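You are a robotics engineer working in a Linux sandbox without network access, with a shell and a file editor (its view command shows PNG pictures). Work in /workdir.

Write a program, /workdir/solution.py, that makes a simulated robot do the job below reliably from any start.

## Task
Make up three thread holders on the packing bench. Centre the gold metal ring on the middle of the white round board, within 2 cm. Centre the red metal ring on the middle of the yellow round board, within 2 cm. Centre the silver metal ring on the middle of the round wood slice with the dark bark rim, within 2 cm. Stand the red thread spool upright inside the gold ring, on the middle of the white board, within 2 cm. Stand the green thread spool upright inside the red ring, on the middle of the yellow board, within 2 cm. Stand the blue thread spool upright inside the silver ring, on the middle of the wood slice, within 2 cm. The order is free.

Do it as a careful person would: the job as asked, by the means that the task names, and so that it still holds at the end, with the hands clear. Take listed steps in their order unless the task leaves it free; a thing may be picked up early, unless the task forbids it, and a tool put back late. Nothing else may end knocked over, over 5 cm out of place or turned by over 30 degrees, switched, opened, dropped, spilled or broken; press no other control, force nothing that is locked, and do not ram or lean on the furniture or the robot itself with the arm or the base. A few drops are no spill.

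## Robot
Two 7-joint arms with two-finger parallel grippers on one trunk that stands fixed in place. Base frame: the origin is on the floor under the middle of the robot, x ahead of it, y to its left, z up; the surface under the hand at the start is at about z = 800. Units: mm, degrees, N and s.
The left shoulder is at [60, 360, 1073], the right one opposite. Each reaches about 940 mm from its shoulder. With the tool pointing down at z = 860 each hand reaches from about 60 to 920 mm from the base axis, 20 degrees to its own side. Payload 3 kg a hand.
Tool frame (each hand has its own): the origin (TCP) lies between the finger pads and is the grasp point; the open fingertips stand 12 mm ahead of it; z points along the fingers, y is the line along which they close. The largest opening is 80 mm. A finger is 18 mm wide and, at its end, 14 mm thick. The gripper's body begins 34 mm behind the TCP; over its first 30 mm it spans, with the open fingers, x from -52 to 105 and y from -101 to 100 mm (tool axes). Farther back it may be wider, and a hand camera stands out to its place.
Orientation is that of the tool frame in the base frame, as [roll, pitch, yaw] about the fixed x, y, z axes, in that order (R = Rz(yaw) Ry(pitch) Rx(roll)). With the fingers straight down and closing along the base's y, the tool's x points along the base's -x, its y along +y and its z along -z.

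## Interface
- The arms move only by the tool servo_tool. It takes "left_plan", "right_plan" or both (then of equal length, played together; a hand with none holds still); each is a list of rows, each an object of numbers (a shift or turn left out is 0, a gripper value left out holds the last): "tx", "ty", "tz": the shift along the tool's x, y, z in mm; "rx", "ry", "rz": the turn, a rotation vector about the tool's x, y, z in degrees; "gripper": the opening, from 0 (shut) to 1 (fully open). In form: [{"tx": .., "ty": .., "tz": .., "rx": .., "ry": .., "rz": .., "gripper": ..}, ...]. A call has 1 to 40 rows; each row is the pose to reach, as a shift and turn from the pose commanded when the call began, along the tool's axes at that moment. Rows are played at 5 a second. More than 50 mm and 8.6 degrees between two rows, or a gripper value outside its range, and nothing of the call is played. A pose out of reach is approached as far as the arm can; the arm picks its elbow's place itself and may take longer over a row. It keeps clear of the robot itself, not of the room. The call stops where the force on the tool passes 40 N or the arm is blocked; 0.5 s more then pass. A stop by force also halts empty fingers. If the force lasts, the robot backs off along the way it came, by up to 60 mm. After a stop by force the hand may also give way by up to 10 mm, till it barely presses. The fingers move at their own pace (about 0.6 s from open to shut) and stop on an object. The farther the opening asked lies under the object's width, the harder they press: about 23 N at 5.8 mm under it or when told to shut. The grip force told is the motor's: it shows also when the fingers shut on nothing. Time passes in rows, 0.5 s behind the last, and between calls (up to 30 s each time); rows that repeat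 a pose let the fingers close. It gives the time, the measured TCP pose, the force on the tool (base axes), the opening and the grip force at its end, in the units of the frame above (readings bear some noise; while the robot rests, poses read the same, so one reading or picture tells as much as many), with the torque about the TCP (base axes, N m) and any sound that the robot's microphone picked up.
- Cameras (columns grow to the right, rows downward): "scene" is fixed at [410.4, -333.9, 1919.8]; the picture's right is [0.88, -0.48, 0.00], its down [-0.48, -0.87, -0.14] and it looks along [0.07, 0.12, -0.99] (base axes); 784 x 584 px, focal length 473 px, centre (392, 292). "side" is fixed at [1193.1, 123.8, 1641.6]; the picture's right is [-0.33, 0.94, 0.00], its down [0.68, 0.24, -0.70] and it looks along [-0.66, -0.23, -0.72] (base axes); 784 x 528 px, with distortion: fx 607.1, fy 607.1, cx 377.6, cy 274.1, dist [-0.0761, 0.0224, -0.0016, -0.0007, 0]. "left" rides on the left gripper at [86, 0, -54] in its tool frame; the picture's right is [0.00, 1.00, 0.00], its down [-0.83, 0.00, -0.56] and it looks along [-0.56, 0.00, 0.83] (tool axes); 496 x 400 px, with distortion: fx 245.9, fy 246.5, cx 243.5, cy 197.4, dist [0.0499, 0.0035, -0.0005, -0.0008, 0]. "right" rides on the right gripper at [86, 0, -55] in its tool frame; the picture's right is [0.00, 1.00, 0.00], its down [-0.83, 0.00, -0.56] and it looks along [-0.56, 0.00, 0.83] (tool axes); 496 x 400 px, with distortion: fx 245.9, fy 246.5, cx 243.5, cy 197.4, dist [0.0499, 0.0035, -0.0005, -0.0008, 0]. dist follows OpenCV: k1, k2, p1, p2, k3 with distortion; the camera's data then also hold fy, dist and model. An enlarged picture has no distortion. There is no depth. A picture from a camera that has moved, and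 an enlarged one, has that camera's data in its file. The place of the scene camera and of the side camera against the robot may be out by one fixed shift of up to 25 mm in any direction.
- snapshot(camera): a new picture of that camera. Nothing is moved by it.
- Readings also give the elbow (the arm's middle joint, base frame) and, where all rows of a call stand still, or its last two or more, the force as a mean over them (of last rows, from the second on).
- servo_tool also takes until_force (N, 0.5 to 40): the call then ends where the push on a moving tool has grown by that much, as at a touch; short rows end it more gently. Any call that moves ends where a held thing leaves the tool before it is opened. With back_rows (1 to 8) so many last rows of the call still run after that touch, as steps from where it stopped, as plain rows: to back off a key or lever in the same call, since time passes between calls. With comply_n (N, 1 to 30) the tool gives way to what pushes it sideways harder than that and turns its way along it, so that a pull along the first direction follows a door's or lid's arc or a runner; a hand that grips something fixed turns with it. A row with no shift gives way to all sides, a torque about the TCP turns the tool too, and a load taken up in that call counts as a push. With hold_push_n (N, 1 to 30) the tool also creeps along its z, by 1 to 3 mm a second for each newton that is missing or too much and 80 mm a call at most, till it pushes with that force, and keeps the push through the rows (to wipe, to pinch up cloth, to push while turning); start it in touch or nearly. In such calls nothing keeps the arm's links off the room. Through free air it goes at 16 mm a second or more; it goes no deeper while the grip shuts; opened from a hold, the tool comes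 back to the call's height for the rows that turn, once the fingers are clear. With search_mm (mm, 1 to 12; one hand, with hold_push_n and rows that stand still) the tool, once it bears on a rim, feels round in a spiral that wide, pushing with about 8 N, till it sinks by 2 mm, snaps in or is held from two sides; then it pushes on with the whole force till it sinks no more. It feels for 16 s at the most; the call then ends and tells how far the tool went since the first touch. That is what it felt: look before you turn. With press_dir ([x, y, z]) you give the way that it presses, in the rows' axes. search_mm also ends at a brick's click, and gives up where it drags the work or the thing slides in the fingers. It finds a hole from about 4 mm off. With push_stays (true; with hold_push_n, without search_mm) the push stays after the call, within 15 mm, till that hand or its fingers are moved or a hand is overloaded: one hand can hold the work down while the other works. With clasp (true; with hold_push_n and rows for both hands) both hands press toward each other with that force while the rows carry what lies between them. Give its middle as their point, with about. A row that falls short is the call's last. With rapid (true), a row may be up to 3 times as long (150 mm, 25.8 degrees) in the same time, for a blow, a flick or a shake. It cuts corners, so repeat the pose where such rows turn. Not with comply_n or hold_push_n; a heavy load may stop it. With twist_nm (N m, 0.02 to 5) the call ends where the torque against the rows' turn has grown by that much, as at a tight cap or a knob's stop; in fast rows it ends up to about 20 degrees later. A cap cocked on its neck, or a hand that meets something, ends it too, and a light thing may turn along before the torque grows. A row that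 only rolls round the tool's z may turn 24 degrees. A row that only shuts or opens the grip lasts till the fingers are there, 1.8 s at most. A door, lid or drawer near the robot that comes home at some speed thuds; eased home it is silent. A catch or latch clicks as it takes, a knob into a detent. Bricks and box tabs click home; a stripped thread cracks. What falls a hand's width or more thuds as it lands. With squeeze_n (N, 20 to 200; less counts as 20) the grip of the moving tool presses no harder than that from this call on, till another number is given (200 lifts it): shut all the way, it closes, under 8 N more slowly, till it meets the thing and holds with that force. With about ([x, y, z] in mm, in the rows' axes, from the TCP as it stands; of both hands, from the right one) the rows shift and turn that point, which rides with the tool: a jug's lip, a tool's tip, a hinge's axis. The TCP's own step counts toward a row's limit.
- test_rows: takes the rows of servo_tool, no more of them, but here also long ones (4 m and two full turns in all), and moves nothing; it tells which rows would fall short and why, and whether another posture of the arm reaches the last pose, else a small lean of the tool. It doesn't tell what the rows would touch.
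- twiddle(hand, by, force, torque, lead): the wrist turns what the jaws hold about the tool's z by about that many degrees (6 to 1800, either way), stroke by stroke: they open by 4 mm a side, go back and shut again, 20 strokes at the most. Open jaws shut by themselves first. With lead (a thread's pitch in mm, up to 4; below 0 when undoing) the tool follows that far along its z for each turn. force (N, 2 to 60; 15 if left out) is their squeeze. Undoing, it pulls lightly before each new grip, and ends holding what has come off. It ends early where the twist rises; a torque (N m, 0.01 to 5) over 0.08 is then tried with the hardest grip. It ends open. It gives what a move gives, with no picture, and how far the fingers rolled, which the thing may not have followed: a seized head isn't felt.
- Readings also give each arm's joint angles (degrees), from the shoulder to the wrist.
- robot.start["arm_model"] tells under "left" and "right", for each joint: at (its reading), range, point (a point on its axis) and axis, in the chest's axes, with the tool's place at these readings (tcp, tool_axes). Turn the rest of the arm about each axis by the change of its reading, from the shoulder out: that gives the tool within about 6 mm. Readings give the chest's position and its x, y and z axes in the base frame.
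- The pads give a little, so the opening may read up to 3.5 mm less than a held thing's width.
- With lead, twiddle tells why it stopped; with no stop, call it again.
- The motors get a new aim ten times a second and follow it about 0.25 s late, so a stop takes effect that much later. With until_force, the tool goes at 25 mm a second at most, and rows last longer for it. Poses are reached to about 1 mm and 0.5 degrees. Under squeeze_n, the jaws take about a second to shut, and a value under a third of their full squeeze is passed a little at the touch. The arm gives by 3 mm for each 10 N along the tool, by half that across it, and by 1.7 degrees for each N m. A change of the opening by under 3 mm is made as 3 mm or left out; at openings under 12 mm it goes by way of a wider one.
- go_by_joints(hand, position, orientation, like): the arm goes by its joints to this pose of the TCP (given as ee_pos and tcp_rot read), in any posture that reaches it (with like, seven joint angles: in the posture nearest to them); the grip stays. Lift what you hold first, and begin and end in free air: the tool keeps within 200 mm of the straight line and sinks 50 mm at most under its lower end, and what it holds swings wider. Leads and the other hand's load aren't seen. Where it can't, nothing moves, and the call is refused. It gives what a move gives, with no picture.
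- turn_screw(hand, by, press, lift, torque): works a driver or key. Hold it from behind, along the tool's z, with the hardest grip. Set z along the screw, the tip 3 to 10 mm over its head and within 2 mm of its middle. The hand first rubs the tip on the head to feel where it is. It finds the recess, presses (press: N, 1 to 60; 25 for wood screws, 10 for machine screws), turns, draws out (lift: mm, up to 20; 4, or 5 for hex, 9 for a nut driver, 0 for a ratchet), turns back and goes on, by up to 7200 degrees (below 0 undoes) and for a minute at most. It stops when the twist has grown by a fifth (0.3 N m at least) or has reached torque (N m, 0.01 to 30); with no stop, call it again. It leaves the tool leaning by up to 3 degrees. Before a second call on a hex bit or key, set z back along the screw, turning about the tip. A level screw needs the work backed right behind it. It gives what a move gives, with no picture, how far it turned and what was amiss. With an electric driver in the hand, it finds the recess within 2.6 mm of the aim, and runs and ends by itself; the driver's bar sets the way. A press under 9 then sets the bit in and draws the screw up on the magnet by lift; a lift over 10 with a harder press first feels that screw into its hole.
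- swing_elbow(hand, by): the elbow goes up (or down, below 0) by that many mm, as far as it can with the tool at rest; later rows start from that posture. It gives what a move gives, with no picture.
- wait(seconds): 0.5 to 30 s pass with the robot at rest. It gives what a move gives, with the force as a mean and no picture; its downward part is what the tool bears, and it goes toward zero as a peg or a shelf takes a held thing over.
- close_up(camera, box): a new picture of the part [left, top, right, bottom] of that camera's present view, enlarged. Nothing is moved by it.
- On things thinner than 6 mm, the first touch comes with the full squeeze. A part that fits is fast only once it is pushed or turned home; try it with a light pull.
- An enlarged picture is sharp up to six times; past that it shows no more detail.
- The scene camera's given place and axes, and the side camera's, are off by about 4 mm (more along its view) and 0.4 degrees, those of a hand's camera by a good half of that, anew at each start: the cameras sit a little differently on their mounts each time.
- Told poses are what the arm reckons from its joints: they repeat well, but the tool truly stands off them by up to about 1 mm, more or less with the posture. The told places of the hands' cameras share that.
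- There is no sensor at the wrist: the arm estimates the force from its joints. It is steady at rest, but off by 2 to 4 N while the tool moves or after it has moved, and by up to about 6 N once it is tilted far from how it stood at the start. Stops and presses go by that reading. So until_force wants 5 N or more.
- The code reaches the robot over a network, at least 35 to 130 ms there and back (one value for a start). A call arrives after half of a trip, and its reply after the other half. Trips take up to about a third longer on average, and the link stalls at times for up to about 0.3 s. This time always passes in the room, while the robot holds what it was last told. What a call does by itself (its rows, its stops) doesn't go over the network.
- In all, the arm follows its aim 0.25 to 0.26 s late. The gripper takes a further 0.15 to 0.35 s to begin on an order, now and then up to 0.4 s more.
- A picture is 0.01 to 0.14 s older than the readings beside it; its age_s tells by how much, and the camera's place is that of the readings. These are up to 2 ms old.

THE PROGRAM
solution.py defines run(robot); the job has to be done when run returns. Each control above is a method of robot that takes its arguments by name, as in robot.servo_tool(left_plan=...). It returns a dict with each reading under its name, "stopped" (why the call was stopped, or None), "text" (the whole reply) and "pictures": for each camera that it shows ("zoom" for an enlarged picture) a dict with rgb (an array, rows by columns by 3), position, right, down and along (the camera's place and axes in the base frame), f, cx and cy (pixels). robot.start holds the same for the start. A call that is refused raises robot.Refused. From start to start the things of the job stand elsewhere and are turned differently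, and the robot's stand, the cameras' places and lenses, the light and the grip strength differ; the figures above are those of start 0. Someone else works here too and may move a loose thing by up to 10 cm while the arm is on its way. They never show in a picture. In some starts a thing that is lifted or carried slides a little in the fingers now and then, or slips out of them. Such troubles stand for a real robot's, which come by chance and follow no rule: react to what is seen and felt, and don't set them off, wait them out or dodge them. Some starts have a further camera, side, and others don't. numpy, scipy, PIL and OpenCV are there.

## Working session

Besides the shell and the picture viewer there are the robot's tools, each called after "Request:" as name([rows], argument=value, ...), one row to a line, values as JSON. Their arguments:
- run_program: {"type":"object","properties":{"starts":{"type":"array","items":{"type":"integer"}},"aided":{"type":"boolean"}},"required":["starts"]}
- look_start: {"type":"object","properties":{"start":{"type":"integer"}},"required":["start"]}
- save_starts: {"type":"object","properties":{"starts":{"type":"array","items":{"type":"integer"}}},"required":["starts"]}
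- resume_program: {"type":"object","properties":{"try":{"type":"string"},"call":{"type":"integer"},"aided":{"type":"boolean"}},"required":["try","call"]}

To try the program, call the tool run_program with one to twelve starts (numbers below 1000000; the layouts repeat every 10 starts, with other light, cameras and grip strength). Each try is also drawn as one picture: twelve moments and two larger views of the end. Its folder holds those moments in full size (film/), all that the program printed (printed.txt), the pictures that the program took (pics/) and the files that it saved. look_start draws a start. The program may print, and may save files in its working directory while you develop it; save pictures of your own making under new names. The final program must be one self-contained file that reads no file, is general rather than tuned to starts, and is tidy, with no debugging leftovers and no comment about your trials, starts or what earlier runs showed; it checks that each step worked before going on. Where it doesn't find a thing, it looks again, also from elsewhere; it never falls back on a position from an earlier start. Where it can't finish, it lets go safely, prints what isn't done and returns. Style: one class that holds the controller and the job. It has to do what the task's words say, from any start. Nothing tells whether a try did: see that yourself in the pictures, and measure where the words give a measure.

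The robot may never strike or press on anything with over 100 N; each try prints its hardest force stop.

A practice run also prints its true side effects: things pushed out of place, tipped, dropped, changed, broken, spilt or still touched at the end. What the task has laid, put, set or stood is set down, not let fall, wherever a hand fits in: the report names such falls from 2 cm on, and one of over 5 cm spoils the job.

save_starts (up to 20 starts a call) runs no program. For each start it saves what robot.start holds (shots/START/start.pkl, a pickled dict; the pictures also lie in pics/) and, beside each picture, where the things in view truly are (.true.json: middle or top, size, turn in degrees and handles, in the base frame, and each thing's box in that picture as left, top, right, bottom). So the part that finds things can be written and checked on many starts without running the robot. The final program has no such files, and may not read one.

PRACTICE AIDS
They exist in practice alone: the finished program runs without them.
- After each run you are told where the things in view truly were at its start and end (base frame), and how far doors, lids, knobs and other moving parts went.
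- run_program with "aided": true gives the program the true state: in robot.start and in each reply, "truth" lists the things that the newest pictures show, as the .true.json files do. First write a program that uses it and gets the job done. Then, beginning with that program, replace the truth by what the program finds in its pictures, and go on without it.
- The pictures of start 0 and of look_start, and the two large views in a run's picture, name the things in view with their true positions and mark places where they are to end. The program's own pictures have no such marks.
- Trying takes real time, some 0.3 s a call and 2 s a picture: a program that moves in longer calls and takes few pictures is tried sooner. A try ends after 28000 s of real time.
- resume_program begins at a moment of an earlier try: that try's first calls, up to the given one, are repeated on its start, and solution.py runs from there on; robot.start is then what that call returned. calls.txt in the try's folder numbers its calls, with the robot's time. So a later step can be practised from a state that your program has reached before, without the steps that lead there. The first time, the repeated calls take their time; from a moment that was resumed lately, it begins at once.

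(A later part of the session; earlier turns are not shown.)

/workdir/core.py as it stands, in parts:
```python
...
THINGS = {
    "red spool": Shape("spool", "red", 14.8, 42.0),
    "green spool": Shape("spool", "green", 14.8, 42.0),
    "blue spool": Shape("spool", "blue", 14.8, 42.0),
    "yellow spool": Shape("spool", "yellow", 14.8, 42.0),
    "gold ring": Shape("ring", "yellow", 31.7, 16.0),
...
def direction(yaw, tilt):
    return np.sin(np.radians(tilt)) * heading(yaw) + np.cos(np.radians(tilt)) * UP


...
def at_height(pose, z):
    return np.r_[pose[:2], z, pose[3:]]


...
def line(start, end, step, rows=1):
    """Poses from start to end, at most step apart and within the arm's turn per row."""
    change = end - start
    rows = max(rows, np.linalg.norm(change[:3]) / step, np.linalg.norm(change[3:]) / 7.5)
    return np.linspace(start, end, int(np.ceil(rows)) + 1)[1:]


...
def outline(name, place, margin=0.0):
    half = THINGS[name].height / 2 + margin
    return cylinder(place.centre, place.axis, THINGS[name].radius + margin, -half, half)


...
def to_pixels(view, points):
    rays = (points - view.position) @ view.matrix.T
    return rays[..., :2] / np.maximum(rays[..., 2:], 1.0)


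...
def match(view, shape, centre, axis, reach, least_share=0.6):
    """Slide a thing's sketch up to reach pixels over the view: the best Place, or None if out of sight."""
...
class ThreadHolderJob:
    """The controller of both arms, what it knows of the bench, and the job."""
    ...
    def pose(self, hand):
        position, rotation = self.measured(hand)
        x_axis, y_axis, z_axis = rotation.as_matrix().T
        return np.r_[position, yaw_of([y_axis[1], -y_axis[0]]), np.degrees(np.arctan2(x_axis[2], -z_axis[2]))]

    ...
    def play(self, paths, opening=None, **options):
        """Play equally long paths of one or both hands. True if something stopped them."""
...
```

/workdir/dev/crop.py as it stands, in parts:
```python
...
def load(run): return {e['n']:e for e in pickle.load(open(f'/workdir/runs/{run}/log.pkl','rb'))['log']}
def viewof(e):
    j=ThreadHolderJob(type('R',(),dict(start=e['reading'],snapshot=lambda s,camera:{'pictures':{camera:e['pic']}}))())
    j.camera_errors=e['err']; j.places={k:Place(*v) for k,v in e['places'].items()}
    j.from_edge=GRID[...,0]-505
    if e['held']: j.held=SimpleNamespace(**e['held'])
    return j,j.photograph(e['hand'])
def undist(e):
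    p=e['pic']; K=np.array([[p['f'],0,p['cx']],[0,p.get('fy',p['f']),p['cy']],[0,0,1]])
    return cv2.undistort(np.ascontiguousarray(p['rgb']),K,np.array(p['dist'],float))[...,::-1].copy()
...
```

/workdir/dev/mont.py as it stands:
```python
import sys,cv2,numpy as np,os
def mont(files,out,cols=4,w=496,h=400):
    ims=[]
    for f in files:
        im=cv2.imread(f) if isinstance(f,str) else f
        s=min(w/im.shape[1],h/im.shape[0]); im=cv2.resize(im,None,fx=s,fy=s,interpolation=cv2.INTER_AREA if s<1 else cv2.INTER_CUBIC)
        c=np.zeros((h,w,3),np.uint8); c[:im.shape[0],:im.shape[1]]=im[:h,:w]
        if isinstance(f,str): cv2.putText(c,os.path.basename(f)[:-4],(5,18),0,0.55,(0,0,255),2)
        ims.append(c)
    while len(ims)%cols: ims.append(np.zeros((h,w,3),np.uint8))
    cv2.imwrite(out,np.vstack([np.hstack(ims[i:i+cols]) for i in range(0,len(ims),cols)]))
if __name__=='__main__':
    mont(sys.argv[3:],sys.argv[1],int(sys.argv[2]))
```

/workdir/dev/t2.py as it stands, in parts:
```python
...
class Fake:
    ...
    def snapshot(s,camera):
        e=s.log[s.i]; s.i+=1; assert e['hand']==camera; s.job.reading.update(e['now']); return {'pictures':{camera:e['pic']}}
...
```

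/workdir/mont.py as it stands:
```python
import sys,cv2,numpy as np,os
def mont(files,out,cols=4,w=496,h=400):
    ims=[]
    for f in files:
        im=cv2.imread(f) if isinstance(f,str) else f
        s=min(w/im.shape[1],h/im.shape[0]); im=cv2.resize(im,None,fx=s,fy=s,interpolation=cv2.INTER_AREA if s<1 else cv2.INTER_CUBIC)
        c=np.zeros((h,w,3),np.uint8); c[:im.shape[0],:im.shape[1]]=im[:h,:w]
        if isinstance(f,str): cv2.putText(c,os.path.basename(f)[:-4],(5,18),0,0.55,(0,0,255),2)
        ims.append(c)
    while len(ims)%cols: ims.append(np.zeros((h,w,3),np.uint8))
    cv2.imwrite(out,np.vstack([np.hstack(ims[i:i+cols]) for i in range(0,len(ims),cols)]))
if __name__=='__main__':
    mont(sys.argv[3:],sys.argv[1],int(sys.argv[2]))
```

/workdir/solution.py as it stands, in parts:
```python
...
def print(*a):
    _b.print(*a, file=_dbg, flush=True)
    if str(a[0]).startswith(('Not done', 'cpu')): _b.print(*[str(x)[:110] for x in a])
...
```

```bash
cd /workdir && sed -n 25,62p runs/016_start53/dbg.txt | cut -c1-200; echo; sed -n 25,45p runs/016_start51/dbg.txt | cut -c1-200; echo; sed -n 149,182p runs/016_start49/dbg.txt | cut -c1-200
```

```text
  #24 t=37.2 r[4] [ 638.7 -167.2  925.6] w80.0 Fz0.7  
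  #26 t=39.2 r[6] [ 639.1 -241.6  924.9] w80.0 Fz0.1  
    calibrate [0.7 1.7 0.7]
ADVANCE gold ring
    plan_grasp (array([ 639., -242.,  816.,    0.,    0.]), 63.4)
    plan_grasp (array([ 639., -242.,  816.,    0.,    0.]), 63.4)
  #28 t=41.6 r[7] [ 639.6 -242.4  925. ] w80.0 Fz0.3  
    look #29 gold ring [ 640.8 -244.3  808. ] s0.84
    plan_grasp (array([ 641., -244.,  816.,    0.,    0.]), 63.4)
  #30 t=43.2 r[3] [ 640.9 -244.5  856.3] w80.0 Fz0.9  
    look #31 gold ring [ 640.8 -244.3  808. ] s0.88
  #32 t=44.3 r[1] [ 640.9 -244.4  855.5] w80.0 Fz0.6  
  #33 t=46.5 r[8] [ 641.  -243.5  816.5] w80.0 Fz0.8  
  #35 t=48.4 r[3] [ 640.8 -243.6  816.3] w64.2 Fz0.8  
DROP gold ring at 41 from the middle [ 625. -139.  845.]
  #36 t=51.6 r[13] [ 625.3 -111.   844.9] w78.1 Fz-0.3 TEST: the held thing left the tool 
      TRUE wire coil [640.0, -246.0, 808.0] -> [646.0, -197.0, 816.0] tilt 0 FAR
      TRUE round board [625.0, -100.0, 804.0] -> [659.0, -182.0, 804.0] tilt 0 FAR
Setback: the gold ring slipped out of the fingers
RECOVER
  #37 t=53.0 r[4] [ 625.  -112.3  925.4] w78.1 Fz-0.2  
  #38 t=56.9 l[12] [ 541.    61.3 1080.5] w80.0 Fz0.7 r[12] [ 537.9 -579.3 1080.5] w78.1 Fz0.4  
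  #41 t=59.0 l[6] [ 539.5  269.4 1079.8] w80.0 Fz-1.2 r[6] [ 540.5 -340.3 1080.1] w78.1 Fz0.2  
  #44 t=61.9 l[6] [ 540.8  478.7 1080.4] w80.0 Fz0.1 r[6] [ 540.8 -101.4 1081.7] w78.1 Fz-1.4  
    survey edge [505. 505. 505. 505. 505.]
      red spool [682.8 234.4 821. ] s0.77
      green spool [721.6 139.6 821. ] s0.80
      blue spool [ 540.4 -191.1  821. ] s0.77
      yellow spool [690.4 342.3 821. ] s0.70
      red ring [584.5 330.5 808. ] s0.82
      silver ring [ 636.6 -641.2  808. ] s0.80
      white board [ 659.7 -180.3  804. ] s0.91
      yellow board [599.1  63.5 804. ] s0.94
      wood slice [ 595.8 -366.1  806. ] s0.78
      gold ring [ 650.8 -197.8  808. ] s0.62
ADVANCE gold ring
    plan_grasp (array([ 651., -198.,  820.,  -30.,    0.]), 63.4)
    plan_grasp (array([ 651., -198.,  820.,  -30.,    0.]), 63.4)

  #24 t=31.6 r[4] [ 676.4 -116.2  924.5] w80.0 Fz1.9  
  #26 t=33.7 r[7] [ 676.  -190.4  924.2] w80.0 Fz2.0  
    calibrate [ 2.8 -1.2 -0.7]
ADVANCE gold ring
    plan_grasp (array([ 676., -191.,  816.,   10.,    0.]), 63.4)
    plan_grasp (array([ 676., -191.,  816.,   10.,    0.]), 63.4)
  #28 t=35.5 r[5] [ 675.2 -191.3  924.9] w80.0 Fz0.2  
    look #29 gold ring [ 677.9 -190.   808. ] s0.86
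    plan_grasp (array([ 678., -190.,  816.,    0.,    0.]), 63.4)
  #30 t=36.9 r[3] [ 677.7 -190.   856.3] w80.0 Fz-0.2  
    look #31 gold ring [ 677.9 -190.   808. ] s0.88
  #32 t=37.9 r[1] [ 677.8 -190.2  855.6] w80.0 Fz1.2  
  #33 t=40.0 r[8] [ 678.2 -190.2  815.9] w80.0 Fz3.5  
  #35 t=41.8 r[3] [ 678.2 -190.1  816.1] w63.6 Fz3.3  
DROP gold ring at 53 from the middle [ 700. -121.  845.]
  #36 t=44.6 r[11] [699.7 -94.7 844.6] w77.7 Fz1.1 TEST: the held thing left the tool 
      TRUE wire coil [676.0, -191.0, 808.0] -> [697.0, -144.0, 816.0] tilt 0 FAR
      TRUE round board [695.0, -70.0, 804.0] -> [688.0, -123.0, 804.0] tilt 0 FAR
Setback: the gold ring slipped out of the fingers
RECOVER
  #37 t=45.9 r[4] [699.7 -94.5 925.5] w77.7 Fz0.3  

DROP silver ring at 40 from the middle [ 579. -256.  848.]
  #108 t=157.4 r[23] [ 564.4 -234.4  850.5] w77.6 Fz-1.7 TEST: the held thing left the tool 
      TRUE wire coil [611.0, -481.0, 808.0] -> [593.0, -272.0, 815.0] tilt 13 FAR
Setback: the silver ring slipped out of the fingers
RECOVER
  #109 t=158.6 r[3] [ 563.7 -234.7  925. ] w77.6 Fz-0.2  
  #110 t=162.1 l[11] [ 540.9   61.1 1080. ] w79.7 Fz-1.2 r[11] [ 541.  -578.5 1080.7] w77.6 Fz-0.6  
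  #113 t=165.0 l[6] [ 540.3  267.4 1081.1] w79.7 Fz-1.4 r[6] [ 540.8 -341.  1079.9] w77.6 Fz-1.5  
  #116 t=167.9 l[6] [ 540.3  480.3 1078.9] w79.7 Fz0.8 r[6] [ 540.1 -100.2 1080. ] w77.6 Fz-1.5  
    survey edge [505. 505. 505. 505. 505.]
      red spool [753.4 133.2 821. ] s0.77
      green spool [747. 369. 821.] s0.83
      blue spool [ 737.4 -182.1  821. ] s0.76
      yellow spool [691.  439.6 821. ] s0.70
      white board [610.3  31.1 804. ] s0.93
      yellow board [587.6 229.9 804. ] s0.94
      wood slice [ 553.7 -226.3  806. ] s0.78
      gold ring [609.1  31.9 816. ] s0.55
      red ring [588.4 226.8 816. ] s0.82
      silver ring [ 593.6 -272.1  808. ] s0.65
ADVANCE silver ring
    plan_grasp (array([ 594., -272.,  816.,  -50.,    0.]), 63.4)
    plan_grasp (array([ 594., -272.,  816.,  -50.,    0.]), 63.4)
  #119 t=173.3 l[3] [ 449.2  520.8 1079.8] w79.7 Fz-0.3  
  #120 t=175.4 r[7] [ 593.5 -272.7  924.8] w77.6 Fz-1.3  
    look #121 silver ring [ 592.9 -274.9  808. ] s0.69
    plan_grasp (array([ 593., -275.,  816.,  -50.,    0.]), 63.4)
  #122 t=176.9 r[3] [ 593.5 -274.8  856.4] w77.6 Fz-0.6  
    look #123 silver ring [ 591.9 -272.8  814.4] s0.86
  #124 t=179.8 r[1] [ 591.1 -272.6  856.4] w77.6 Fz0.3  
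  #125 t=182.1 r[9] [ 592.4 -272.5  816.1] w77.6 Fz-0.7  
Setback: the silver ring is not between the fingers
RECOVER
  #127 t=183.9 r[5] [ 592.  -273.1  924.2] w77.6 Fz-1.0  
```

View /workdir/runs/016_start53/film.png

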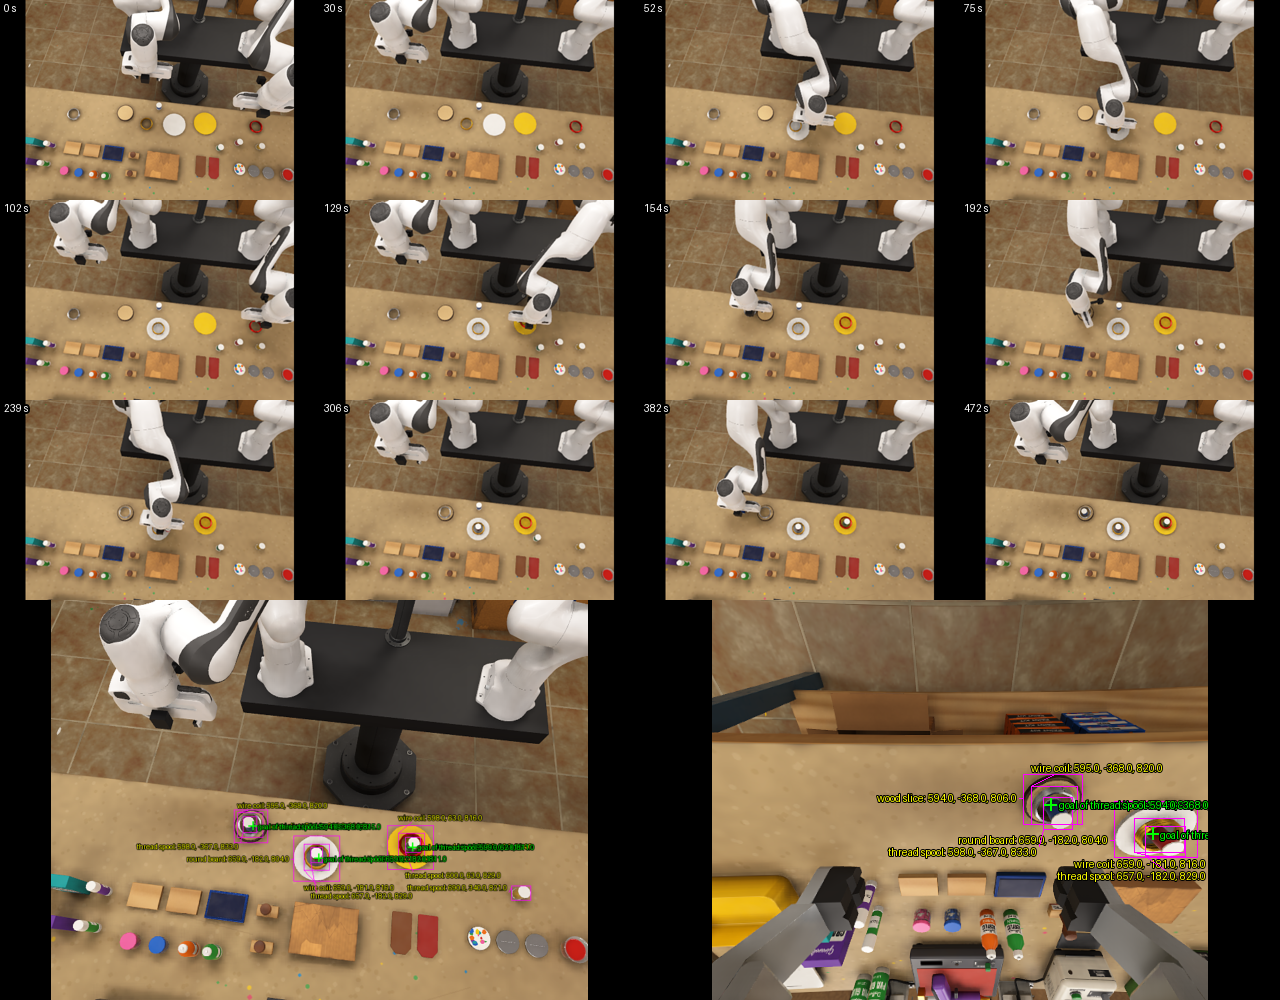

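```bash
cd /workdir && for s in 48 49 50 51 52 53 54 55; do echo == $s; grep -A3 "DROP [a-z]* ring" runs/016_start$s/dbg.txt | grep -v "Setback\|^--" | cut -c1-120; done
```

```text
== 48
DROP gold ring at 70 from the middle [ 621. -126.  845.]
  #51 t=64.6 r[16] [ 600.6 -106.8  844.8] w79.0 Fz0.2 TEST: the held thing left the tool 
      TRUE wire coil [701.0, -246.0, 808.0] -> [627.0, -132.0, 812.0] tilt 9 FAR
DROP red ring at 68 from the middle [615. 135. 845.]
  #90 t=120.6 l[20] [633.7 115.1 844.8] w79.0 Fz-0.2 TEST: the held thing left the tool 
      TRUE wire coil [524.0, 285.0, 808.0] -> [603.0, 146.0, 812.0] tilt 8 FAR
DROP silver ring at 80 from the middle [ 650. -450.  850.]
  #126 t=170.6 r[13] [ 649.1 -423.4  849.2] w78.4 Fz-1.1 TEST: the held thing left the tool 
      TRUE wire coil [687.0, -541.0, 808.0] -> [646.0, -462.0, 808.0] tilt 0 FAR
== 49
DROP gold ring at 79 from the middle [610. -50. 845.]
  #36 t=49.8 r[11] [610.2 -24.  844.5] w78.5 Fz-0.5 TEST: the held thing left the tool 
      TRUE wire coil [655.0, -100.0, 808.0] -> [611.0, -69.0, 808.0] tilt 0 FAR
DROP red ring at 41 from the middle [590. 271. 845.]
  #73 t=102.0 l[22] [590.3 243.1 844.5] w78.1 Fz0.1 TEST: the held thing left the tool 
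      TRUE wire coil [559.0, 493.0, 808.0] -> [591.0, 287.0, 815.0] tilt 14 FAR
DROP silver ring at 40 from the middle [ 579. -256.  848.]
  #108 t=157.4 r[23] [ 564.4 -234.4  850.5] w77.6 Fz-1.7 TEST: the held thing left the tool 
      TRUE wire coil [611.0, -481.0, 808.0] -> [593.0, -272.0, 815.0] tilt 13 FAR
== 50
DROP gold ring at 80 from the middle [590. -77. 845.]
  #36 t=48.0 r[15] [591.  -49.5 844.3] w78.0 Fz-0.3 TEST: the held thing left the tool 
      TRUE wire coil [626.0, -199.0, 808.0] -> [593.0, -92.0, 808.0] tilt 0 FAR
DROP red ring at 96 from the middle [635. 220. 845.]
  #73 t=99.6 l[9] [654.  200.3 846. ] w78.6 Fz0.3 TEST: the held thing left the tool 
      TRUE wire coil [641.0, 267.0, 808.0] -> [626.0, 238.0, 808.0] tilt 0 FAR
DROP silver ring at 27 from the middle [ 590. -344.  849.]
  #110 t=154.7 r[27] [ 591.3 -317.4  847.7] w78.0 Fz-1.7 TEST: the held thing left the tool 
      TRUE wire coil [548.0, -622.0, 808.0] -> [592.0, -360.0, 817.0] tilt 18 FAR
== 51
DROP gold ring at 53 from the middle [ 700. -121.  845.]
  #36 t=44.6 r[11] [699.7 -94.7 844.6] w77.7 Fz1.1 TEST: the held thing left the tool 
      TRUE wire coil [676.0, -191.0, 808.0] -> [697.0, -144.0, 816.0] tilt 0 FAR
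      TRUE round board [695.0, -70.0, 804.0] -> [688.0, -123.0, 804.0] tilt 0 FAR
DROP red ring at 77 from the middle [620. 188. 845.]
  #73 t=88.9 l[11] [618.9 162.3 845.5] w77.5 Fz-0.1 TEST: the held thing left the tool 
      TRUE wire coil [646.0, 252.0, 808.0] -> [624.0, 235.0, 808.0] tilt 0 FAR
DROP silver ring at 67 from the middle [ 575. -365.  848.]
  #110 t=142.7 r[24] [ 575.5 -338.3  847.3] w78.3 Fz1.4 TEST: the held thing left the tool 
      TRUE wire coil [711.0, -568.0, 808.0] -> [572.0, -383.0, 808.0] tilt 0 FAR
== 52
DROP gold ring at 64 from the middle [602. -95. 846.]
  #36 t=45.3 r[11] [598.7 -69.  845.6] w77.7 Fz-1.2 TEST: the held thing left the tool 
      TRUE wire coil [620.0, -172.0, 808.0] -> [609.0, -111.0, 812.0] tilt 8 FAR
DROP red ring at 28 from the middle [675. 169. 845.]
  #74 t=100.4 l[22] [628.2 327.8 837.3] w0.0 Fz1.5 TEST: the held thing left the tool 
      TRUE wire coil [605.0, 381.0, 808.0] -> [607.0, 356.0, 808.0] tilt 0 FAR
DROP silver ring at 66 from the middle [ 645. -412.  848.]
  #131 t=180.3 r[11] [ 617.1 -457.5  836.5] w17.2 Fz-2.1 TEST: the held thing left the tool 
RECOVER
== 53
DROP gold ring at 41 from the middle [ 625. -139.  845.]
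  #36 t=51.6 r[13] [ 625.3 -111.   844.9] w78.1 Fz-0.3 TEST: the held thing left the tool 
      TRUE wire coil [640.0, -246.0, 808.0] -> [646.0, -197.0, 816.0] tilt 0 FAR
      TRUE round board [625.0, -100.0, 804.0] -> [659.0, -182.0, 804.0] tilt 0 FAR
DROP red ring at 54 from the middle [600. 118. 846.]
  #74 t=100.5 l[21] [586.9 293.4 837.1] w30.8 Fz-0.1 TEST: the held thing left the tool 
RECOVER
DROP silver ring at 83 from the middle [ 595. -448.  849.]
  #111 t=154.3 r[20] [ 594.7 -421.   849.2] w78.6 Fz-0.1 TEST: the held thing left the tool 
      TRUE wire coil [634.0, -643.0, 808.0] -> [592.0, -453.0, 808.0] tilt 0 FAR
== 54
DROP gold ring at 41 from the middle [589. -97. 845.]
  #51 t=69.0 r[22] [581.3 -71.7 845.2] w78.4 Fz-1.4 TEST: the held thing left the tool 
      TRUE wire coil [724.0, -243.0, 808.0] -> [593.0, -111.0, 815.0] tilt 13 FAR
DROP red ring at 97 from the middle [590. 190. 845.]
  #107 t=148.7 l[27] [590.3 163.3 846.5] w79.0 Fz-1.0 TEST: the held thing left the tool 
      TRUE wire coil [641.0, 472.0, 808.0] -> [590.0, 204.0, 808.0] tilt 0 FAR
DROP silver ring at 41 from the middle [ 588. -270.  849.]
  #144 t=203.5 r[31] [ 569.4 -249.1  848.5] w78.1 Fz-1.0 TEST: the held thing left the tool 
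      TRUE wire coil [702.0, -579.0, 808.0] -> [604.0, -283.0, 815.0] tilt 13 FAR
== 55
DROP gold ring at 65 from the middle [612. -65. 845.]
  #36 t=48.1 r[13] [616.5 -39.6 844.1] w77.8 Fz-0.5 TEST: the held thing left the tool 
      TRUE wire coil [534.0, -122.0, 808.0] -> [603.0, -76.0, 812.0] tilt 9 FAR
DROP red ring at 54 from the middle [580. 244. 845.]
  #73 t=100.4 l[17] [579.5 217.4 844.8] w78.1 Fz1.4 TEST: the held thing left the tool 
      TRUE wire coil [610.0, 395.0, 808.0] -> [580.0, 264.0, 813.0] tilt 9 FAR
DROP silver ring at 97 from the middle [ 635. -585.  849.]
  #125 t=168.9 r[7] [ 634.6 -557.7  849. ] w78.7 Fz-1.6 TEST: the held thing left the tool 
      TRUE wire coil [627.0, -612.0, 808.0] -> [631.0, -603.0, 808.0] tilt 0 FAR
```

```bash
cd /workdir && cat > dev/h_replay.py <<'E'

def run(robot):
    np.set_printoptions(suppress=True, precision=1)
    job = ThreadHolderJob(robot)
    def show(tag, rep):
        print(tag, rep['t'], [(t['name'][:5], t['centre'], t['tilt']) for t in rep.get('truth') or [] if t['name'] in ('wire coil', 'round board') and -300 < t['centre'][1] < 0])
    show('start', robot.start)
    p = job.pose('right')
    a = np.array([641, -243, 837, 0, 0.]); b = np.array([625, -200, 845, 0, 0.]); c = np.array([625, -100, 845, 0, 0.])
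    job.play({'right': np.vstack([line(p, a, 10), line(a, b, 14), line(b, c, 14)])})
    show('carried', job.reading)
    for _ in range(3):
        show('later', robot.snapshot(camera='scene'))
        robot.wait(seconds=0.7)
E
cat core.py dev/h_replay.py > solution.py
```

```text
(no output)
```

Request:
resume_program(try="016_start53", call=35, aided=true)

```text
start 53: the program crashed; ended at 53 s after 2 calls; force stops 0; side effects: wire coil is still touched; picture: runs/017_start53/film.png
truly, at the start (base frame, mm): wire coil middle [640.0, -246.0, 808.0], turned -113.0 degrees; round board middle [625.0, -100.0, 804.0], turned 90.0 degrees; wire coil middle [585.0, 329.0, 808.0], turned 72.0 degrees; round board middle [599.0, 62.0, 804.0], turned -142.0 degrees; wire coil middle [634.0, -643.0, 808.0], turned 169.0 degrees; wood slice middle [594.0, -368.0, 806.0], turned -35.0 degrees; thread spool middle [682.0, 232.0, 821.0], turned 174.0 degrees; thread spool middle [720.0, 138.0, 821.0], turned -147.0 degrees; thread spool middle [539.0, -192.0, 821.0], turned 105.0 degrees; thread spool middle [690.0, 340.0, 821.0], turned 90.0 degrees; badge front middle [810.0, 240.0, 803.0], turned 90.0 degrees; leather tag middle [820.0, 115.0, 802.0], turned -90.0 degrees; badge back middle [810.0, 310.0, 803.0], turned 90.0 degrees; leather tag middle [820.0, 50.0, 802.0], turned -90.0 degrees; rubber stamp middle [810.0, -285.0, 835.0], turned -90.0 degrees; badge back middle [810.0, 380.0, 803.0], turned 90.0 degrees
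truly, at the end (base frame, mm): wire coil middle [625.0, -101.0, 837.0], turned -114.0 degrees; round board middle [625.0, -100.0, 804.0], turned 90.0 degrees; wire coil middle [585.0, 329.0, 808.0], turned 72.0 degrees; round board middle [599.0, 62.0, 804.0], turned -142.0 degrees; wire coil middle [634.0, -643.0, 808.0], turned 169.0 degrees; wood slice middle [594.0, -368.0, 806.0], turned -35.0 degrees; thread spool middle [682.0, 232.0, 821.0], turned 174.0 degrees; thread spool middle [720.0, 138.0, 821.0], turned -147.0 degrees; thread spool middle [539.0, -192.0, 821.0], turned 105.0 degrees; flat kit box middle [840.0, -140.0, 815.0], turned -90.0 degrees; leather tag middle [820.0, 50.0, 802.0], turned -90.0 degrees; rubber stamp middle [810.0, -285.0, 835.0], turned -90.0 degrees; leather tag middle [820.0, 115.0, 802.0], turned -90.0 degrees; rubber stamp middle [895.0, -285.0, 835.0], turned -90.0 degrees; ink pad middle [810.0, -390.0, 807.0], turned 90.0 degrees; badge front middle [810.0, 240.0, 803.0], turned 90.0 degrees
start 48.4 [('wire ', [640.0, -244.0, 808.0], 0), ('round', [625.0, -100.0, 804.0], 0)]
carried 52.7 [('wire ', [625.0, -101.0, 837.0], 0), ('round', [625.0, -100.0, 804.0], 0)]
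Traceback (most recent call last):
  File "solution.py", line 1089, in run
    show('later', robot.snapshot(camera='scene'))
    ~~~~^^^^^^^^^^^^^^^^^^^^^^^^^^^^^^^^^^^^^^^^^
  File "solution.py", line 1082, in show
    print(tag, rep['t'], [(t['name'][:5], t['centre'], t['tilt']) for t in rep.get('truth') or [] if t['name'] in ('wire coil', 'round board') and -300 < t['centre'][1] < 0])
               ~~~^^^^^
KeyError: 't'
```

```bash
cd /workdir && cat > dev/h_replay.py <<'E'

def run(robot):
    np.set_printoptions(suppress=True, precision=1)
    job = ThreadHolderJob(robot)
    def show(tag, rep):
        print(tag, rep.get('t'), [(t['name'][:5], t['centre'], t['tilt']) for t in rep.get('truth') or [] if t['name'] in ('wire coil', 'round board') and -300 < t['centre'][1] < 0])
    p = job.pose('right')
    a = np.array([641, -243, 837, 0, 0.]); b = np.array([625, -200, 845, 0, 0.]); c = np.array([625, -111, 845, 0, 0.])
    rows = job.rows('right', np.vstack([line(p, a, 10), line(a, b, 14), line(b, c, 14)]))
    for r in rows[-4:]: r['gripper'] = 0.977
    show('carried', robot.servo_tool(right_plan=rows))
    for _ in range(3):
        show('later', robot.snapshot(camera='right'))
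        robot.wait(seconds=0.5)
E
cat core.py dev/h_replay.py > solution.py
```

```text
(no output)
```

Request:
resume_program(try="016_start53", call=35, aided=true)

```text
start 53: the program ran to its end; ended at 56 s after 7 calls; force stops 0; side effects: round board was pushed out of place; picture: runs/018_start53/film.png
truly, at the start (base frame, mm): wire coil middle [640.0, -246.0, 808.0], turned -113.0 degrees; round board middle [625.0, -100.0, 804.0], turned 90.0 degrees; wire coil middle [585.0, 329.0, 808.0], turned 72.0 degrees; round board middle [599.0, 62.0, 804.0], turned -142.0 degrees; wire coil middle [634.0, -643.0, 808.0], turned 169.0 degrees; wood slice middle [594.0, -368.0, 806.0], turned -35.0 degrees; thread spool middle [682.0, 232.0, 821.0], turned 174.0 degrees; thread spool middle [720.0, 138.0, 821.0], turned -147.0 degrees; thread spool middle [539.0, -192.0, 821.0], turned 105.0 degrees; thread spool middle [690.0, 340.0, 821.0], turned 90.0 degrees; badge front middle [810.0, 240.0, 803.0], turned 90.0 degrees; leather tag middle [820.0, 115.0, 802.0], turned -90.0 degrees; badge back middle [810.0, 310.0, 803.0], turned 90.0 degrees; leather tag middle [820.0, 50.0, 802.0], turned -90.0 degrees; rubber stamp middle [810.0, -285.0, 835.0], turned -90.0 degrees; badge back middle [810.0, 380.0, 803.0], turned 90.0 degrees
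truly, at the end (base frame, mm): wire coil middle [646.0, -200.0, 816.0], turned -135.0 degrees; round board middle [659.0, -182.0, 804.0], turned 78.0 degrees; wire coil middle [585.0, 329.0, 808.0], turned 72.0 degrees; round board middle [599.0, 62.0, 804.0], turned -142.0 degrees; wire coil middle [634.0, -643.0, 808.0], turned 169.0 degrees; wood slice middle [594.0, -368.0, 806.0], turned -35.0 degrees; thread spool middle [682.0, 232.0, 821.0], turned 174.0 degrees; thread spool middle [720.0, 138.0, 821.0], turned -147.0 degrees; thread spool middle [539.0, -192.0, 821.0], turned 105.0 degrees; flat kit box middle [840.0, -140.0, 815.0], turned -90.0 degrees; rubber stamp middle [810.0, -285.0, 835.0], turned -90.0 degrees; leather tag middle [820.0, 50.0, 802.0], turned -90.0 degrees; leather tag middle [820.0, 115.0, 802.0], turned -90.0 degrees; rubber stamp middle [895.0, -285.0, 835.0], turned -90.0 degrees; ink pad middle [810.0, -390.0, 807.0], turned 90.0 degrees; thread spool middle [690.0, 340.0, 821.0], turned 90.0 degrees
carried 51.8 [('wire ', [646.0, -200.0, 816.0], 0), ('round', [659.0, -182.0, 804.0], 0)]
later None [('wire ', [646.0, -200.0, 816.0], 0), ('round', [659.0, -182.0, 804.0], 0)]
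later None [('wire ', [646.0, -200.0, 816.0], 0), ('round', [659.0, -182.0, 804.0], 0)]
later None [('wire ', [646.0, -200.0, 816.0], 0), ('round', [659.0, -182.0, 804.0], 0)]
```

```bash
cd /workdir && cat dev/crop.py; python3 - <<'E'
import sys; sys.path.insert(0,'dev')
from crop import *
import core, cv2, numpy as np
L=load('016_start49')
ims=[]
for n in (121,123,126):
    e=L[n]; job,view=viewof(e)
    im=undist(e['pic']).copy() if 'undist' in dir() else None
    p=job.places['silver ring']
    t=[t for t in e['truth'] if t['name']=='wire coil' and abs(t['centre'][1]+272)<10]
    print(n,p,t)
    for ax in [core.UP]+[core.direction(y,13) for y in range(0,360,45)]:
        f=core.match(view,core.THINGS['silver ring'],p.centre,ax,24)
        print('   ',ax.round(2),f and (f.centre.round(1),round(f.score,2)))
    for q in core.to_pixels(view,core.outline('silver ring',p)).astype(int): cv2.circle(im,tuple(int(x) for x in q),1,(255,0,0),-1)
    ims.append(im)
cv2.imwrite('view/a.png',np.hstack(ims)[...,::-1])
E
```

```text
import sys; sys.path.insert(0,'/workdir')
import pickle
from core import *
from mont import mont
def load(run): return {e['n']:e for e in pickle.load(open(f'/workdir/runs/{run}/log.pkl','rb'))['log']}
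def viewof(e):
    j=ThreadHolderJob(type('R',(),dict(start=e['reading'],snapshot=lambda s,camera:{'pictures':{camera:e['pic']}}))())
    j.camera_errors=e['err']; j.places={k:Place(*v) for k,v in e['places'].items()}
    j.from_edge=GRID[...,0]-505
    if e['held']: j.held=SimpleNamespace(**e['held'])
    return j,j.photograph(e['hand'])
def undist(e):
    p=e['pic']; K=np.array([[p['f'],0,p['cx']],[0,p.get('fy',p['f']),p['cy']],[0,0,1]])
    return cv2.undistort(np.ascontiguousarray(p['rgb']),K,np.array(p['dist'],float))[...,::-1].copy()
def crop(im,v,c,r=70):
    px=to_pixels(v,np.array(c,float)); d=v.matrix[2]@(np.array(c)-v.position); h=int(r*v.focal/d)
    return cv2.getRectSubPix(im,(2*h,2*h),(float(px[0]),float(px[1])))
def g(m): return cv2.cvtColor((m*255).astype(np.uint8),cv2.COLOR_GRAY2BGR)
if __name__=='__main__':
    L=load('009_start1'); ims=[]
    for n,name,c in [(44,'red ring',(614,110,842)),(49,'red ring',(615,110,816)),(99,'red ring',(615,110,816)),(118,'red ring',(615,110,816)),(121,'red ring',(615,110,816)),(29,'gold ring',(694,-71,816)),(83,'gold ring',(694,-71,816)),(118,'gold ring',(694,-71,816)),(125,'gold ring',(694,-71,816))]:
        j,v=viewof(L[n]); im=undist(L[n])
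        print(n,match(v,THINGS[name],np.array(c,float),UP,8))
        ims.append([crop(im,v,c),crop(g(v.maps[THINGS[name].colour]),v,c)])
    mont([i[0] for i in ims]+[i[1] for i in ims],'/workdir/view/a.png',9,200,200)Traceback (most recent call last):
  File "<stdin>", line 8, in <module>
  File "/workdir/dev/crop.py", line 13, in undist
    p=e['pic']; K=np.array([[p['f'],0,p['cx']],[0,p.get('fy',p['f']),p['cy']],[0,0,1]])
      ~^^^^^^^
KeyError: 'pic'
```

```bash
cd /workdir && python3 - <<'E'
import sys; sys.path.insert(0,'dev')
from crop import *
import core, cv2, numpy as np
L=load('016_start49')
ims=[]
for n in (121,123,126):
    e=L[n]; job,view=viewof(e)
    im=undist(e)
    p=job.places['silver ring']
    t=[t for t in e['truth'] if t['name']=='wire coil' and abs(t['centre'][1]+272)<10]
    print(n,p,[(x['centre'],x['tilt']) for x in t])
    for ax in [core.UP]+[core.direction(y,13) for y in range(0,360,90)]:
        f=core.match(view,core.THINGS['silver ring'],p.centre,ax,24)
        print('   ',ax.round(2),f and (f.centre.round(1),round(f.score,2)))
    for q in core.to_pixels(view,core.outline('silver ring',p)).astype(int): cv2.circle(im,tuple(int(x) for x in q),1,(255,0,0),-1)
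    ims.append(im)
cv2.imwrite('view/a.png',np.hstack(ims))
E
```

```text
121 Place(centre=array([ 593.56913422, -272.05293868,  808.        ]), axis=array([0., 0., 1.]), score=np.float64(0.6466013193130493)) [([593.0, -272.0, 815.0], 13)]
    [0. 0. 1.] (array([ 592.9, -274.9,  808. ]), 0.67)
    [0.22 0.   0.97] (array([ 593.4, -275.5,  808. ]), 0.75)
    [0.   0.22 0.97] (array([ 592.3, -274.2,  808. ]), 0.56)
    [-0.22  0.    0.97] (array([ 592.9, -274.9,  808. ]), 0.58)
    [-0.   -0.22  0.97] (array([ 593.4, -275.5,  808. ]), 0.77)
123 Place(centre=array([ 592.87620882, -274.8700991 ,  808.        ]), axis=array([0., 0., 1.]), score=np.float64(0.6869392395019531)) [([593.0, -272.0, 815.0], 13)]
    [0. 0. 1.] (array([ 597.5, -279.5,  808. ]), 0.6)
    [0.22 0.   0.97] (array([ 596. , -276.9,  808. ]), 0.65)
    [0.   0.22 0.97] (array([ 596.5, -278.4,  808. ]), 0.46)
    [-0.22  0.    0.97] (array([ 597. , -278.9,  808. ]), 0.47)
    [-0.   -0.22  0.97] (array([ 595.6, -277.3,  808. ]), 0.68)
126 Place(centre=array([ 591.85882146, -272.83133494,  814.4159814 ]), axis=array([0., 0., 1.]), score=np.float64(0.8622425198554993)) [([593.0, -272.0, 815.0], 13)]
    [0. 0. 1.] (array([ 601.8, -280.9,  814.4]), 0.31)
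    [0.22 0.   0.97] (array([ 590.4, -283. ,  814.4]), 0.42)
    [0.   0.22 0.97] (array([ 596. , -291.8,  814.4]), 0.23)
    [-0.22  0.    0.97] (array([ 610.2, -279.8,  814.4]), 0.24)
    [-0.   -0.22  0.97] (array([ 595. , -275.4,  814.4]), 0.48)
```

View /workdir/view/a.png

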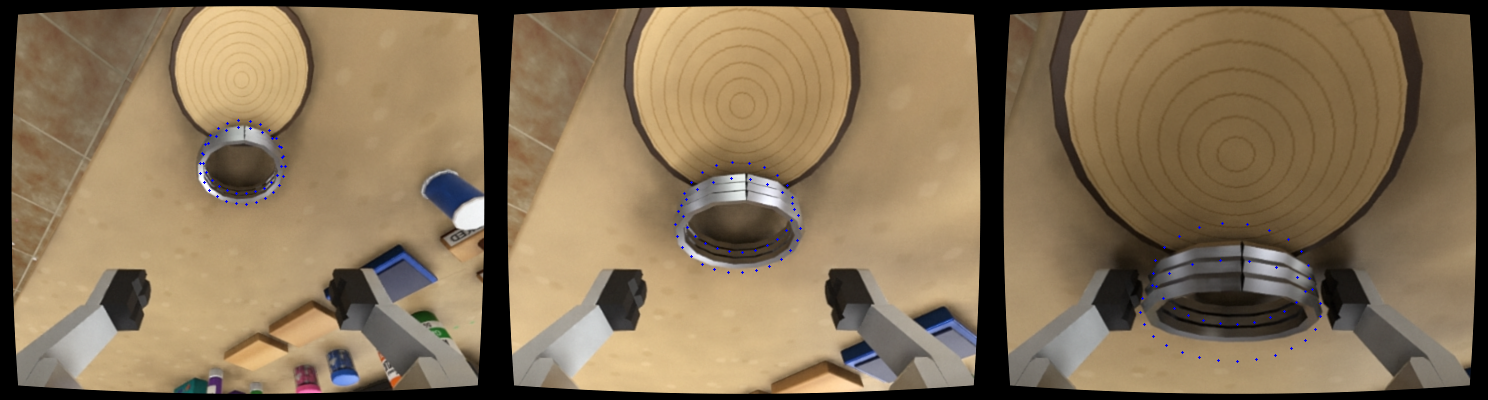

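```bash
cd /workdir && sed -n 338,400p runs/016_start51/dbg.txt | cut -c1-170 | grep -v "^      [a-z]* \(spool\|ring\|board\|slice\)"; echo; sed -n 385,425p runs/016_start53/dbg.txt | cut -c1-170
```

```text
STAND_UP red spool
  #231 t=319.4 l[3] [ 449.8  520.4 1080. ] w80.0 Fz-1.5  
  #232 t=321.8 r[5] [677.5 -32.3 926.4] w80.0 Fz-0.4  
    look #233 red spool [679.3 -31.7 814.8] s0.86 axis [-0.28  0.96 -0.  ]
  #234 test every row is in reach
  #235 t=325.8 r[15] [676.8 -22.7 924.4] w50.0 Fz1.4  
    look #236 red spool [679.1 -30.9 814.8] s0.87 axis [-0.28  0.96 -0.  ]
  #237 t=328.2 r[7] [676.8 -20.4 925. ] w50.0 Fz0.7  
  #238 t=329.5 r[3] [676.  -21.2 857.3] w50.0 Fz1.1  
  #239 t=331.7 r[8] [676.5 -22.  818.7] w50.0 Fz1.9  
  #240 t=333.4 r[3] [676.5 -21.9 819. ] w29.2 Fz1.3  
  #241 t=335.9 r[9] [698.4  24.1 843.6] w28.8 Fz-0.9  
      TRUE thread spool [678.0, -32.0, 814.0] -> [701.0, 14.0, 834.0] tilt 83 in-hand [-0.2  0.3 14.2]
Setback: the right hand fell short of its aim
RECOVER
  #242 t=336.9 r[2] [696.   26.7 843.6] w28.8 Fz-0.8  
      TRUE thread spool [701.0, 14.0, 834.0] -> [699.0, 17.0, 834.0] tilt 83 in-hand [-0.3 -0.2 14. ]
  #243 t=338.3 r[18] [695.5  27.1 838.7] w28.8 Fz1.0  
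      TRUE thread spool [699.0, 17.0, 834.0] -> [699.0, 18.0, 829.0] tilt 83 in-hand [-0.7 -0.8 13.7]
  #244 t=339.4 r[3] [695.4  26.6 838.2] w48.7 Fz0.7  
      TRUE MOVED thread spool [699.0, 18.0, 829.0] -> [697.0, 18.0, 814.0] tilt 90
  #245 t=340.4 r[5] [692.6  30.5 844.9] w48.7 Fz-0.1  
  #246 t=341.7 r[4] [693.   30.7 925.3] w48.7 Fz-1.1  
  #247 t=344.4 r[7] [694.9  26.9 923.2] w48.7 Fz2.2  
  #248 t=348.7 l[15] [ 541.8   61.6 1079.6] w80.0 Fz-1.3 r[15] [ 543.1 -580.4 1080.6] w79.8 Fz1.1  
  #251 t=351.5 l[6] [ 539.6  267.9 1080.5] w80.0 Fz0.2 r[6] [ 539.9 -342.6 1080.8] w79.8 Fz2.7  
  #254 t=353.6 l[6] [ 539.2  480.7 1079.5] w80.0 Fz0.1 r[6] [ 539.7  -98.7 1079.5] w79.8 Fz0.6  
    survey edge [505. 505. 505. 505. 505.]
ADVANCE red spool
STAND_UP red spool
  #257 t=360.3 r[10] [ 451.9 -518.9 1081.5] w79.8 Fz0.9  
  #258 t=363.4 l[12] [698.1  17.4 924.7] w80.0 Fz0.0  
    look #259 red spool [698.   18.9 814.9] s0.84 axis [-0.28  0.96  0.01]
LAY_IN_THE_OPEN red spool
    plan_grasp (array([698.,  19., 821.,  16.,   0.]), 42.0)
  #260 test right hand would fall short: row 1, 2, 3 (row 1: the arm would meet the other arm; short by 212.0 mm and 34.0 degrees; another posture of the arm reac
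  #261 test right hand would fall short: row 1, 2, 3, 4, 5 (row 1: the arm would meet the other arm; short by 173.0 mm and 21.0 degrees; another posture of the ar
  #262 test right hand would fall short: row 1, 2, 3, 4, 5 (row 1: the arm would meet the other arm; short by 110.0 mm and 10.0 degrees; another posture of the ar
  #263 test right hand would fall short: row 1, 2, 3 (row 1: the arm would meet the other arm; short by 203.0 mm and 33.0 degrees; another posture of the arm reac
  #264 test right hand would fall short: row 1, 2, 3 (row 1: the arm would meet the other arm; short by 122.0 mm and 18.0 degrees; another posture of the arm reac
  #265 test right hand would fall short: row 1, 2, 3 (row 1: the arm would meet the other arm; short by 149.0 mm and 31.0 degrees; another posture of the arm reac
  #266 test right hand would fall short: row 1, 2, 3 (row 1: the arm would meet the other arm; short by 186.0 mm and 32.0 degrees; another posture of the arm reac
  #267 test right hand would fall short: row 1, 2, 3, 4, 5 (row 1: the arm would meet the other arm; short by 151.0 mm and 19.0 degrees; another posture of the ar
  #268 test right hand would fall short: row 3, 4, 5 (row 3: the arm would meet the other arm; short by 42.0 mm and 71.0 degrees; no clear posture reaches the las
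  #269 test right hand would fall short: row 1, 2, 3, 4, 5 (row 1: the arm would meet the other arm; short by 81.0 mm and 8.0 degrees; another posture of the arm 
  #270 test right hand would fall short: row 1, 2, 3 (row 1: the arm would meet the other arm; short by 196.0 mm and 33.0 degrees; another posture of the arm reac
  #271 test right hand would fall short: row 1, 2, 3, 4, 5 (row 1: the arm would meet the other arm; short by 95.0 mm and 10.0 degrees; another posture of the arm
  #272 test right hand would fall short: row 1, 2, 3, 4, 5 (row 1: the arm would meet the other arm; short by 156.0 mm and 22.0 degrees; another posture of the ar
  #273 test right hand would fall short: row 1, 2, 3 (row 1: the arm would meet the other arm; short by 140.0 mm and 20.0 degrees; another posture of the arm reac
  #274 test right hand would fall short: row 1, 2, 3, 4, 5 (row 1: the arm would meet the other arm; short by 97.0 mm and 10.0 degrees; another posture of the arm
  #275 test right hand would fall short: row 1, 2, 3 (row 1: the arm would meet the other arm; short by 207.0 mm and 34.0 degrees; another posture of the arm reac
  #276 test right hand would fall short: row 1, 2, 3, 4 (row 1: the arm would meet the other arm; short by 195.0 mm and 24.0 degrees; another posture of the arm r
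  #277 test right hand would fall short: row 1, 2, 3 (row 1: the arm would meet the other arm; short by 133.0 mm and 20.0 degrees; another posture of the arm reac

  #264 t=386.1 r[6] [ 600.3 -480.1  821.2] w28.9 Fz1.2 stopped in row 4 (right hand): the force on the tool changed by as much as  
  #265 t=387.6 r[3] [ 600.3 -480.1  821.2] w48.9 Fz0.7  
      TRUE MOVED thread spool [599.0, -481.0, 820.0] -> [593.0, -481.0, 814.0] tilt 90
  #266 t=389.3 r[5] [ 600.1 -479.7  924.3] w48.9 Fz-0.9  
    look #267 blue spool [ 593.8 -479.4  815. ] s0.85 axis [1.   0.01 0.01]
ADVANCE blue spool
STAND_UP blue spool
  #268 t=390.5 r[1] [ 594.3 -479.1  925.4] w48.9 Fz-0.5  
    look #269 blue spool [ 593.8 -479.4  815. ] s0.84 axis [1.   0.01 0.01]
  #270 test every row is in reach
  #271 t=391.7 r[1] [ 603.3 -479.5  924.5] w48.9 Fz0.7  
    look #272 blue spool [ 593.8 -479.4  815. ] s0.84 axis [1.   0.01 0.01]
  #273 t=394.2 r[7] [ 604.  -479.   925.5] w48.9 Fz-1.4  
  #274 t=395.4 r[3] [ 604.1 -479.9  857.5] w48.9 Fz-0.4  
  #275 t=397.6 r[8] [ 604.2 -479.7  818.6] w48.9 Fz0.5  
  #276 t=399.3 r[3] [ 604.2 -479.8  818.7] w29.1 Fz0.4  
  #277 t=400.9 r[5] [ 589.7 -479.7  841.9] w29.1 Fz-0.9  
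      TRUE thread spool [593.0, -481.0, 814.0] -> [579.0, -480.0, 838.0] tilt 90 in-hand [ 4.2 -0.3 10.6]
  #278 t=405.3 r[15] [ 590.5 -478.9  857.8] w29.1 Fz0.2  
      TRUE thread spool [579.0, -480.0, 838.0] -> [595.0, -479.0, 847.0] tilt 1 in-hand [ 3.9 -0.1 11. ]
  #279 t=406.9 r[1] [ 585.4 -480.7  857.9] w29.1 Fz0.2  
      TRUE thread spool [595.0, -479.0, 847.0] -> [590.0, -481.0, 847.0] tilt 1 in-hand [ 3.9 -0.3 11.2]
  #280 t=408.7 r[14] [ 586.4 -480.8  847.6] w29.1 Fz0.9  
      TRUE thread spool [590.0, -481.0, 847.0] -> [591.0, -481.0, 837.0] tilt 1 in-hand [ 3.7 -0.3 10.9]
  #281 t=409.7 r[2] [ 586.3 -480.4  858.2] w29.1 Fz-1.2  
      TRUE thread spool [591.0, -481.0, 837.0] -> [591.0, -481.0, 847.0] tilt 1 in-hand [ 4.  -0.7 11.5]
Setback: the blue spool met something on its way down
RECOVER
  #282 t=410.7 r[2] [ 586.3 -479.9  852.2] w29.1 Fz0.2  
      TRUE thread spool [591.0, -481.0, 847.0] -> [591.0, -480.0, 841.0] tilt 1 in-hand [ 4.  -0.1 11.5]
  #283 t=412.1 r[21] [ 586.3 -479.5  847.1] w29.1 Fz-0.4  
      TRUE thread spool [591.0, -480.0, 841.0] -> [591.0, -480.0, 836.0] tilt 1 in-hand [ 4.  -0.5 11.4]
  #284 t=413.4 r[3] [ 586.4 -479.6  847.2] w49.1 Fz-0.2  
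      TRUE MOVED thread spool [591.0, -480.0, 836.0] -> [591.0, -480.0, 821.0] tilt 0
  #285 t=415.0 r[5] [ 562.8 -480.6  882.6] w49.1 Fz-0.2  
  #286 t=416.1 r[2] [ 562.9 -480.7  925.5] w49.1 Fz0.1  
  #287 t=417.9 r[6] [ 586.7 -479.   924.8] w49.1 Fz-0.3  
  #288 t=420.7 l[11] [ 540.4   59.6 1080.1] w79.9 Fz0.3 r[11] [ 539.4 -579.1 1080.4] w80.0 Fz-1.1  
  #291 t=422.8 l[6] [ 539.9  270.  1078. ] w79.9 Fz-0.5 r[6] [ 540.9 -340.5 1078.9] w80.0 Fz-1.1  
  #294 t=425.7 l[6] [ 540.7  479.7 1081.2] w79.9 Fz0.6 r[6] [ 540.7 -101.  1081.9] w80.0 Fz-0.7  
    survey edge [505. 505. 505. 505. 505.]
```

```bash
cd /workdir && cat > dev/h_replay.py <<'E'

def run(robot):
    np.set_printoptions(suppress=True, precision=1)
    job = ThreadHolderJob(robot)
    p = job.pose('right')
    print(p, job.reading['right_joint angles'], job.reading['right_elbow'])
    print(robot.test_rows(right_plan=job.rows('right', [at_height(p, 825)]))['text'])
    job.play({'right': line(p, at_height(p, 825), 2.5)}, until_force=6)
    print([l for l in job.reading['text'].split('\n') if 'right' in l])
    print(robot.test_rows(right_plan=job.rows('right', [at_height(job.pose('right'), 825)]))['text'])
E
cat core.py dev/h_replay.py > solution.py
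```

```text
(no output)
```

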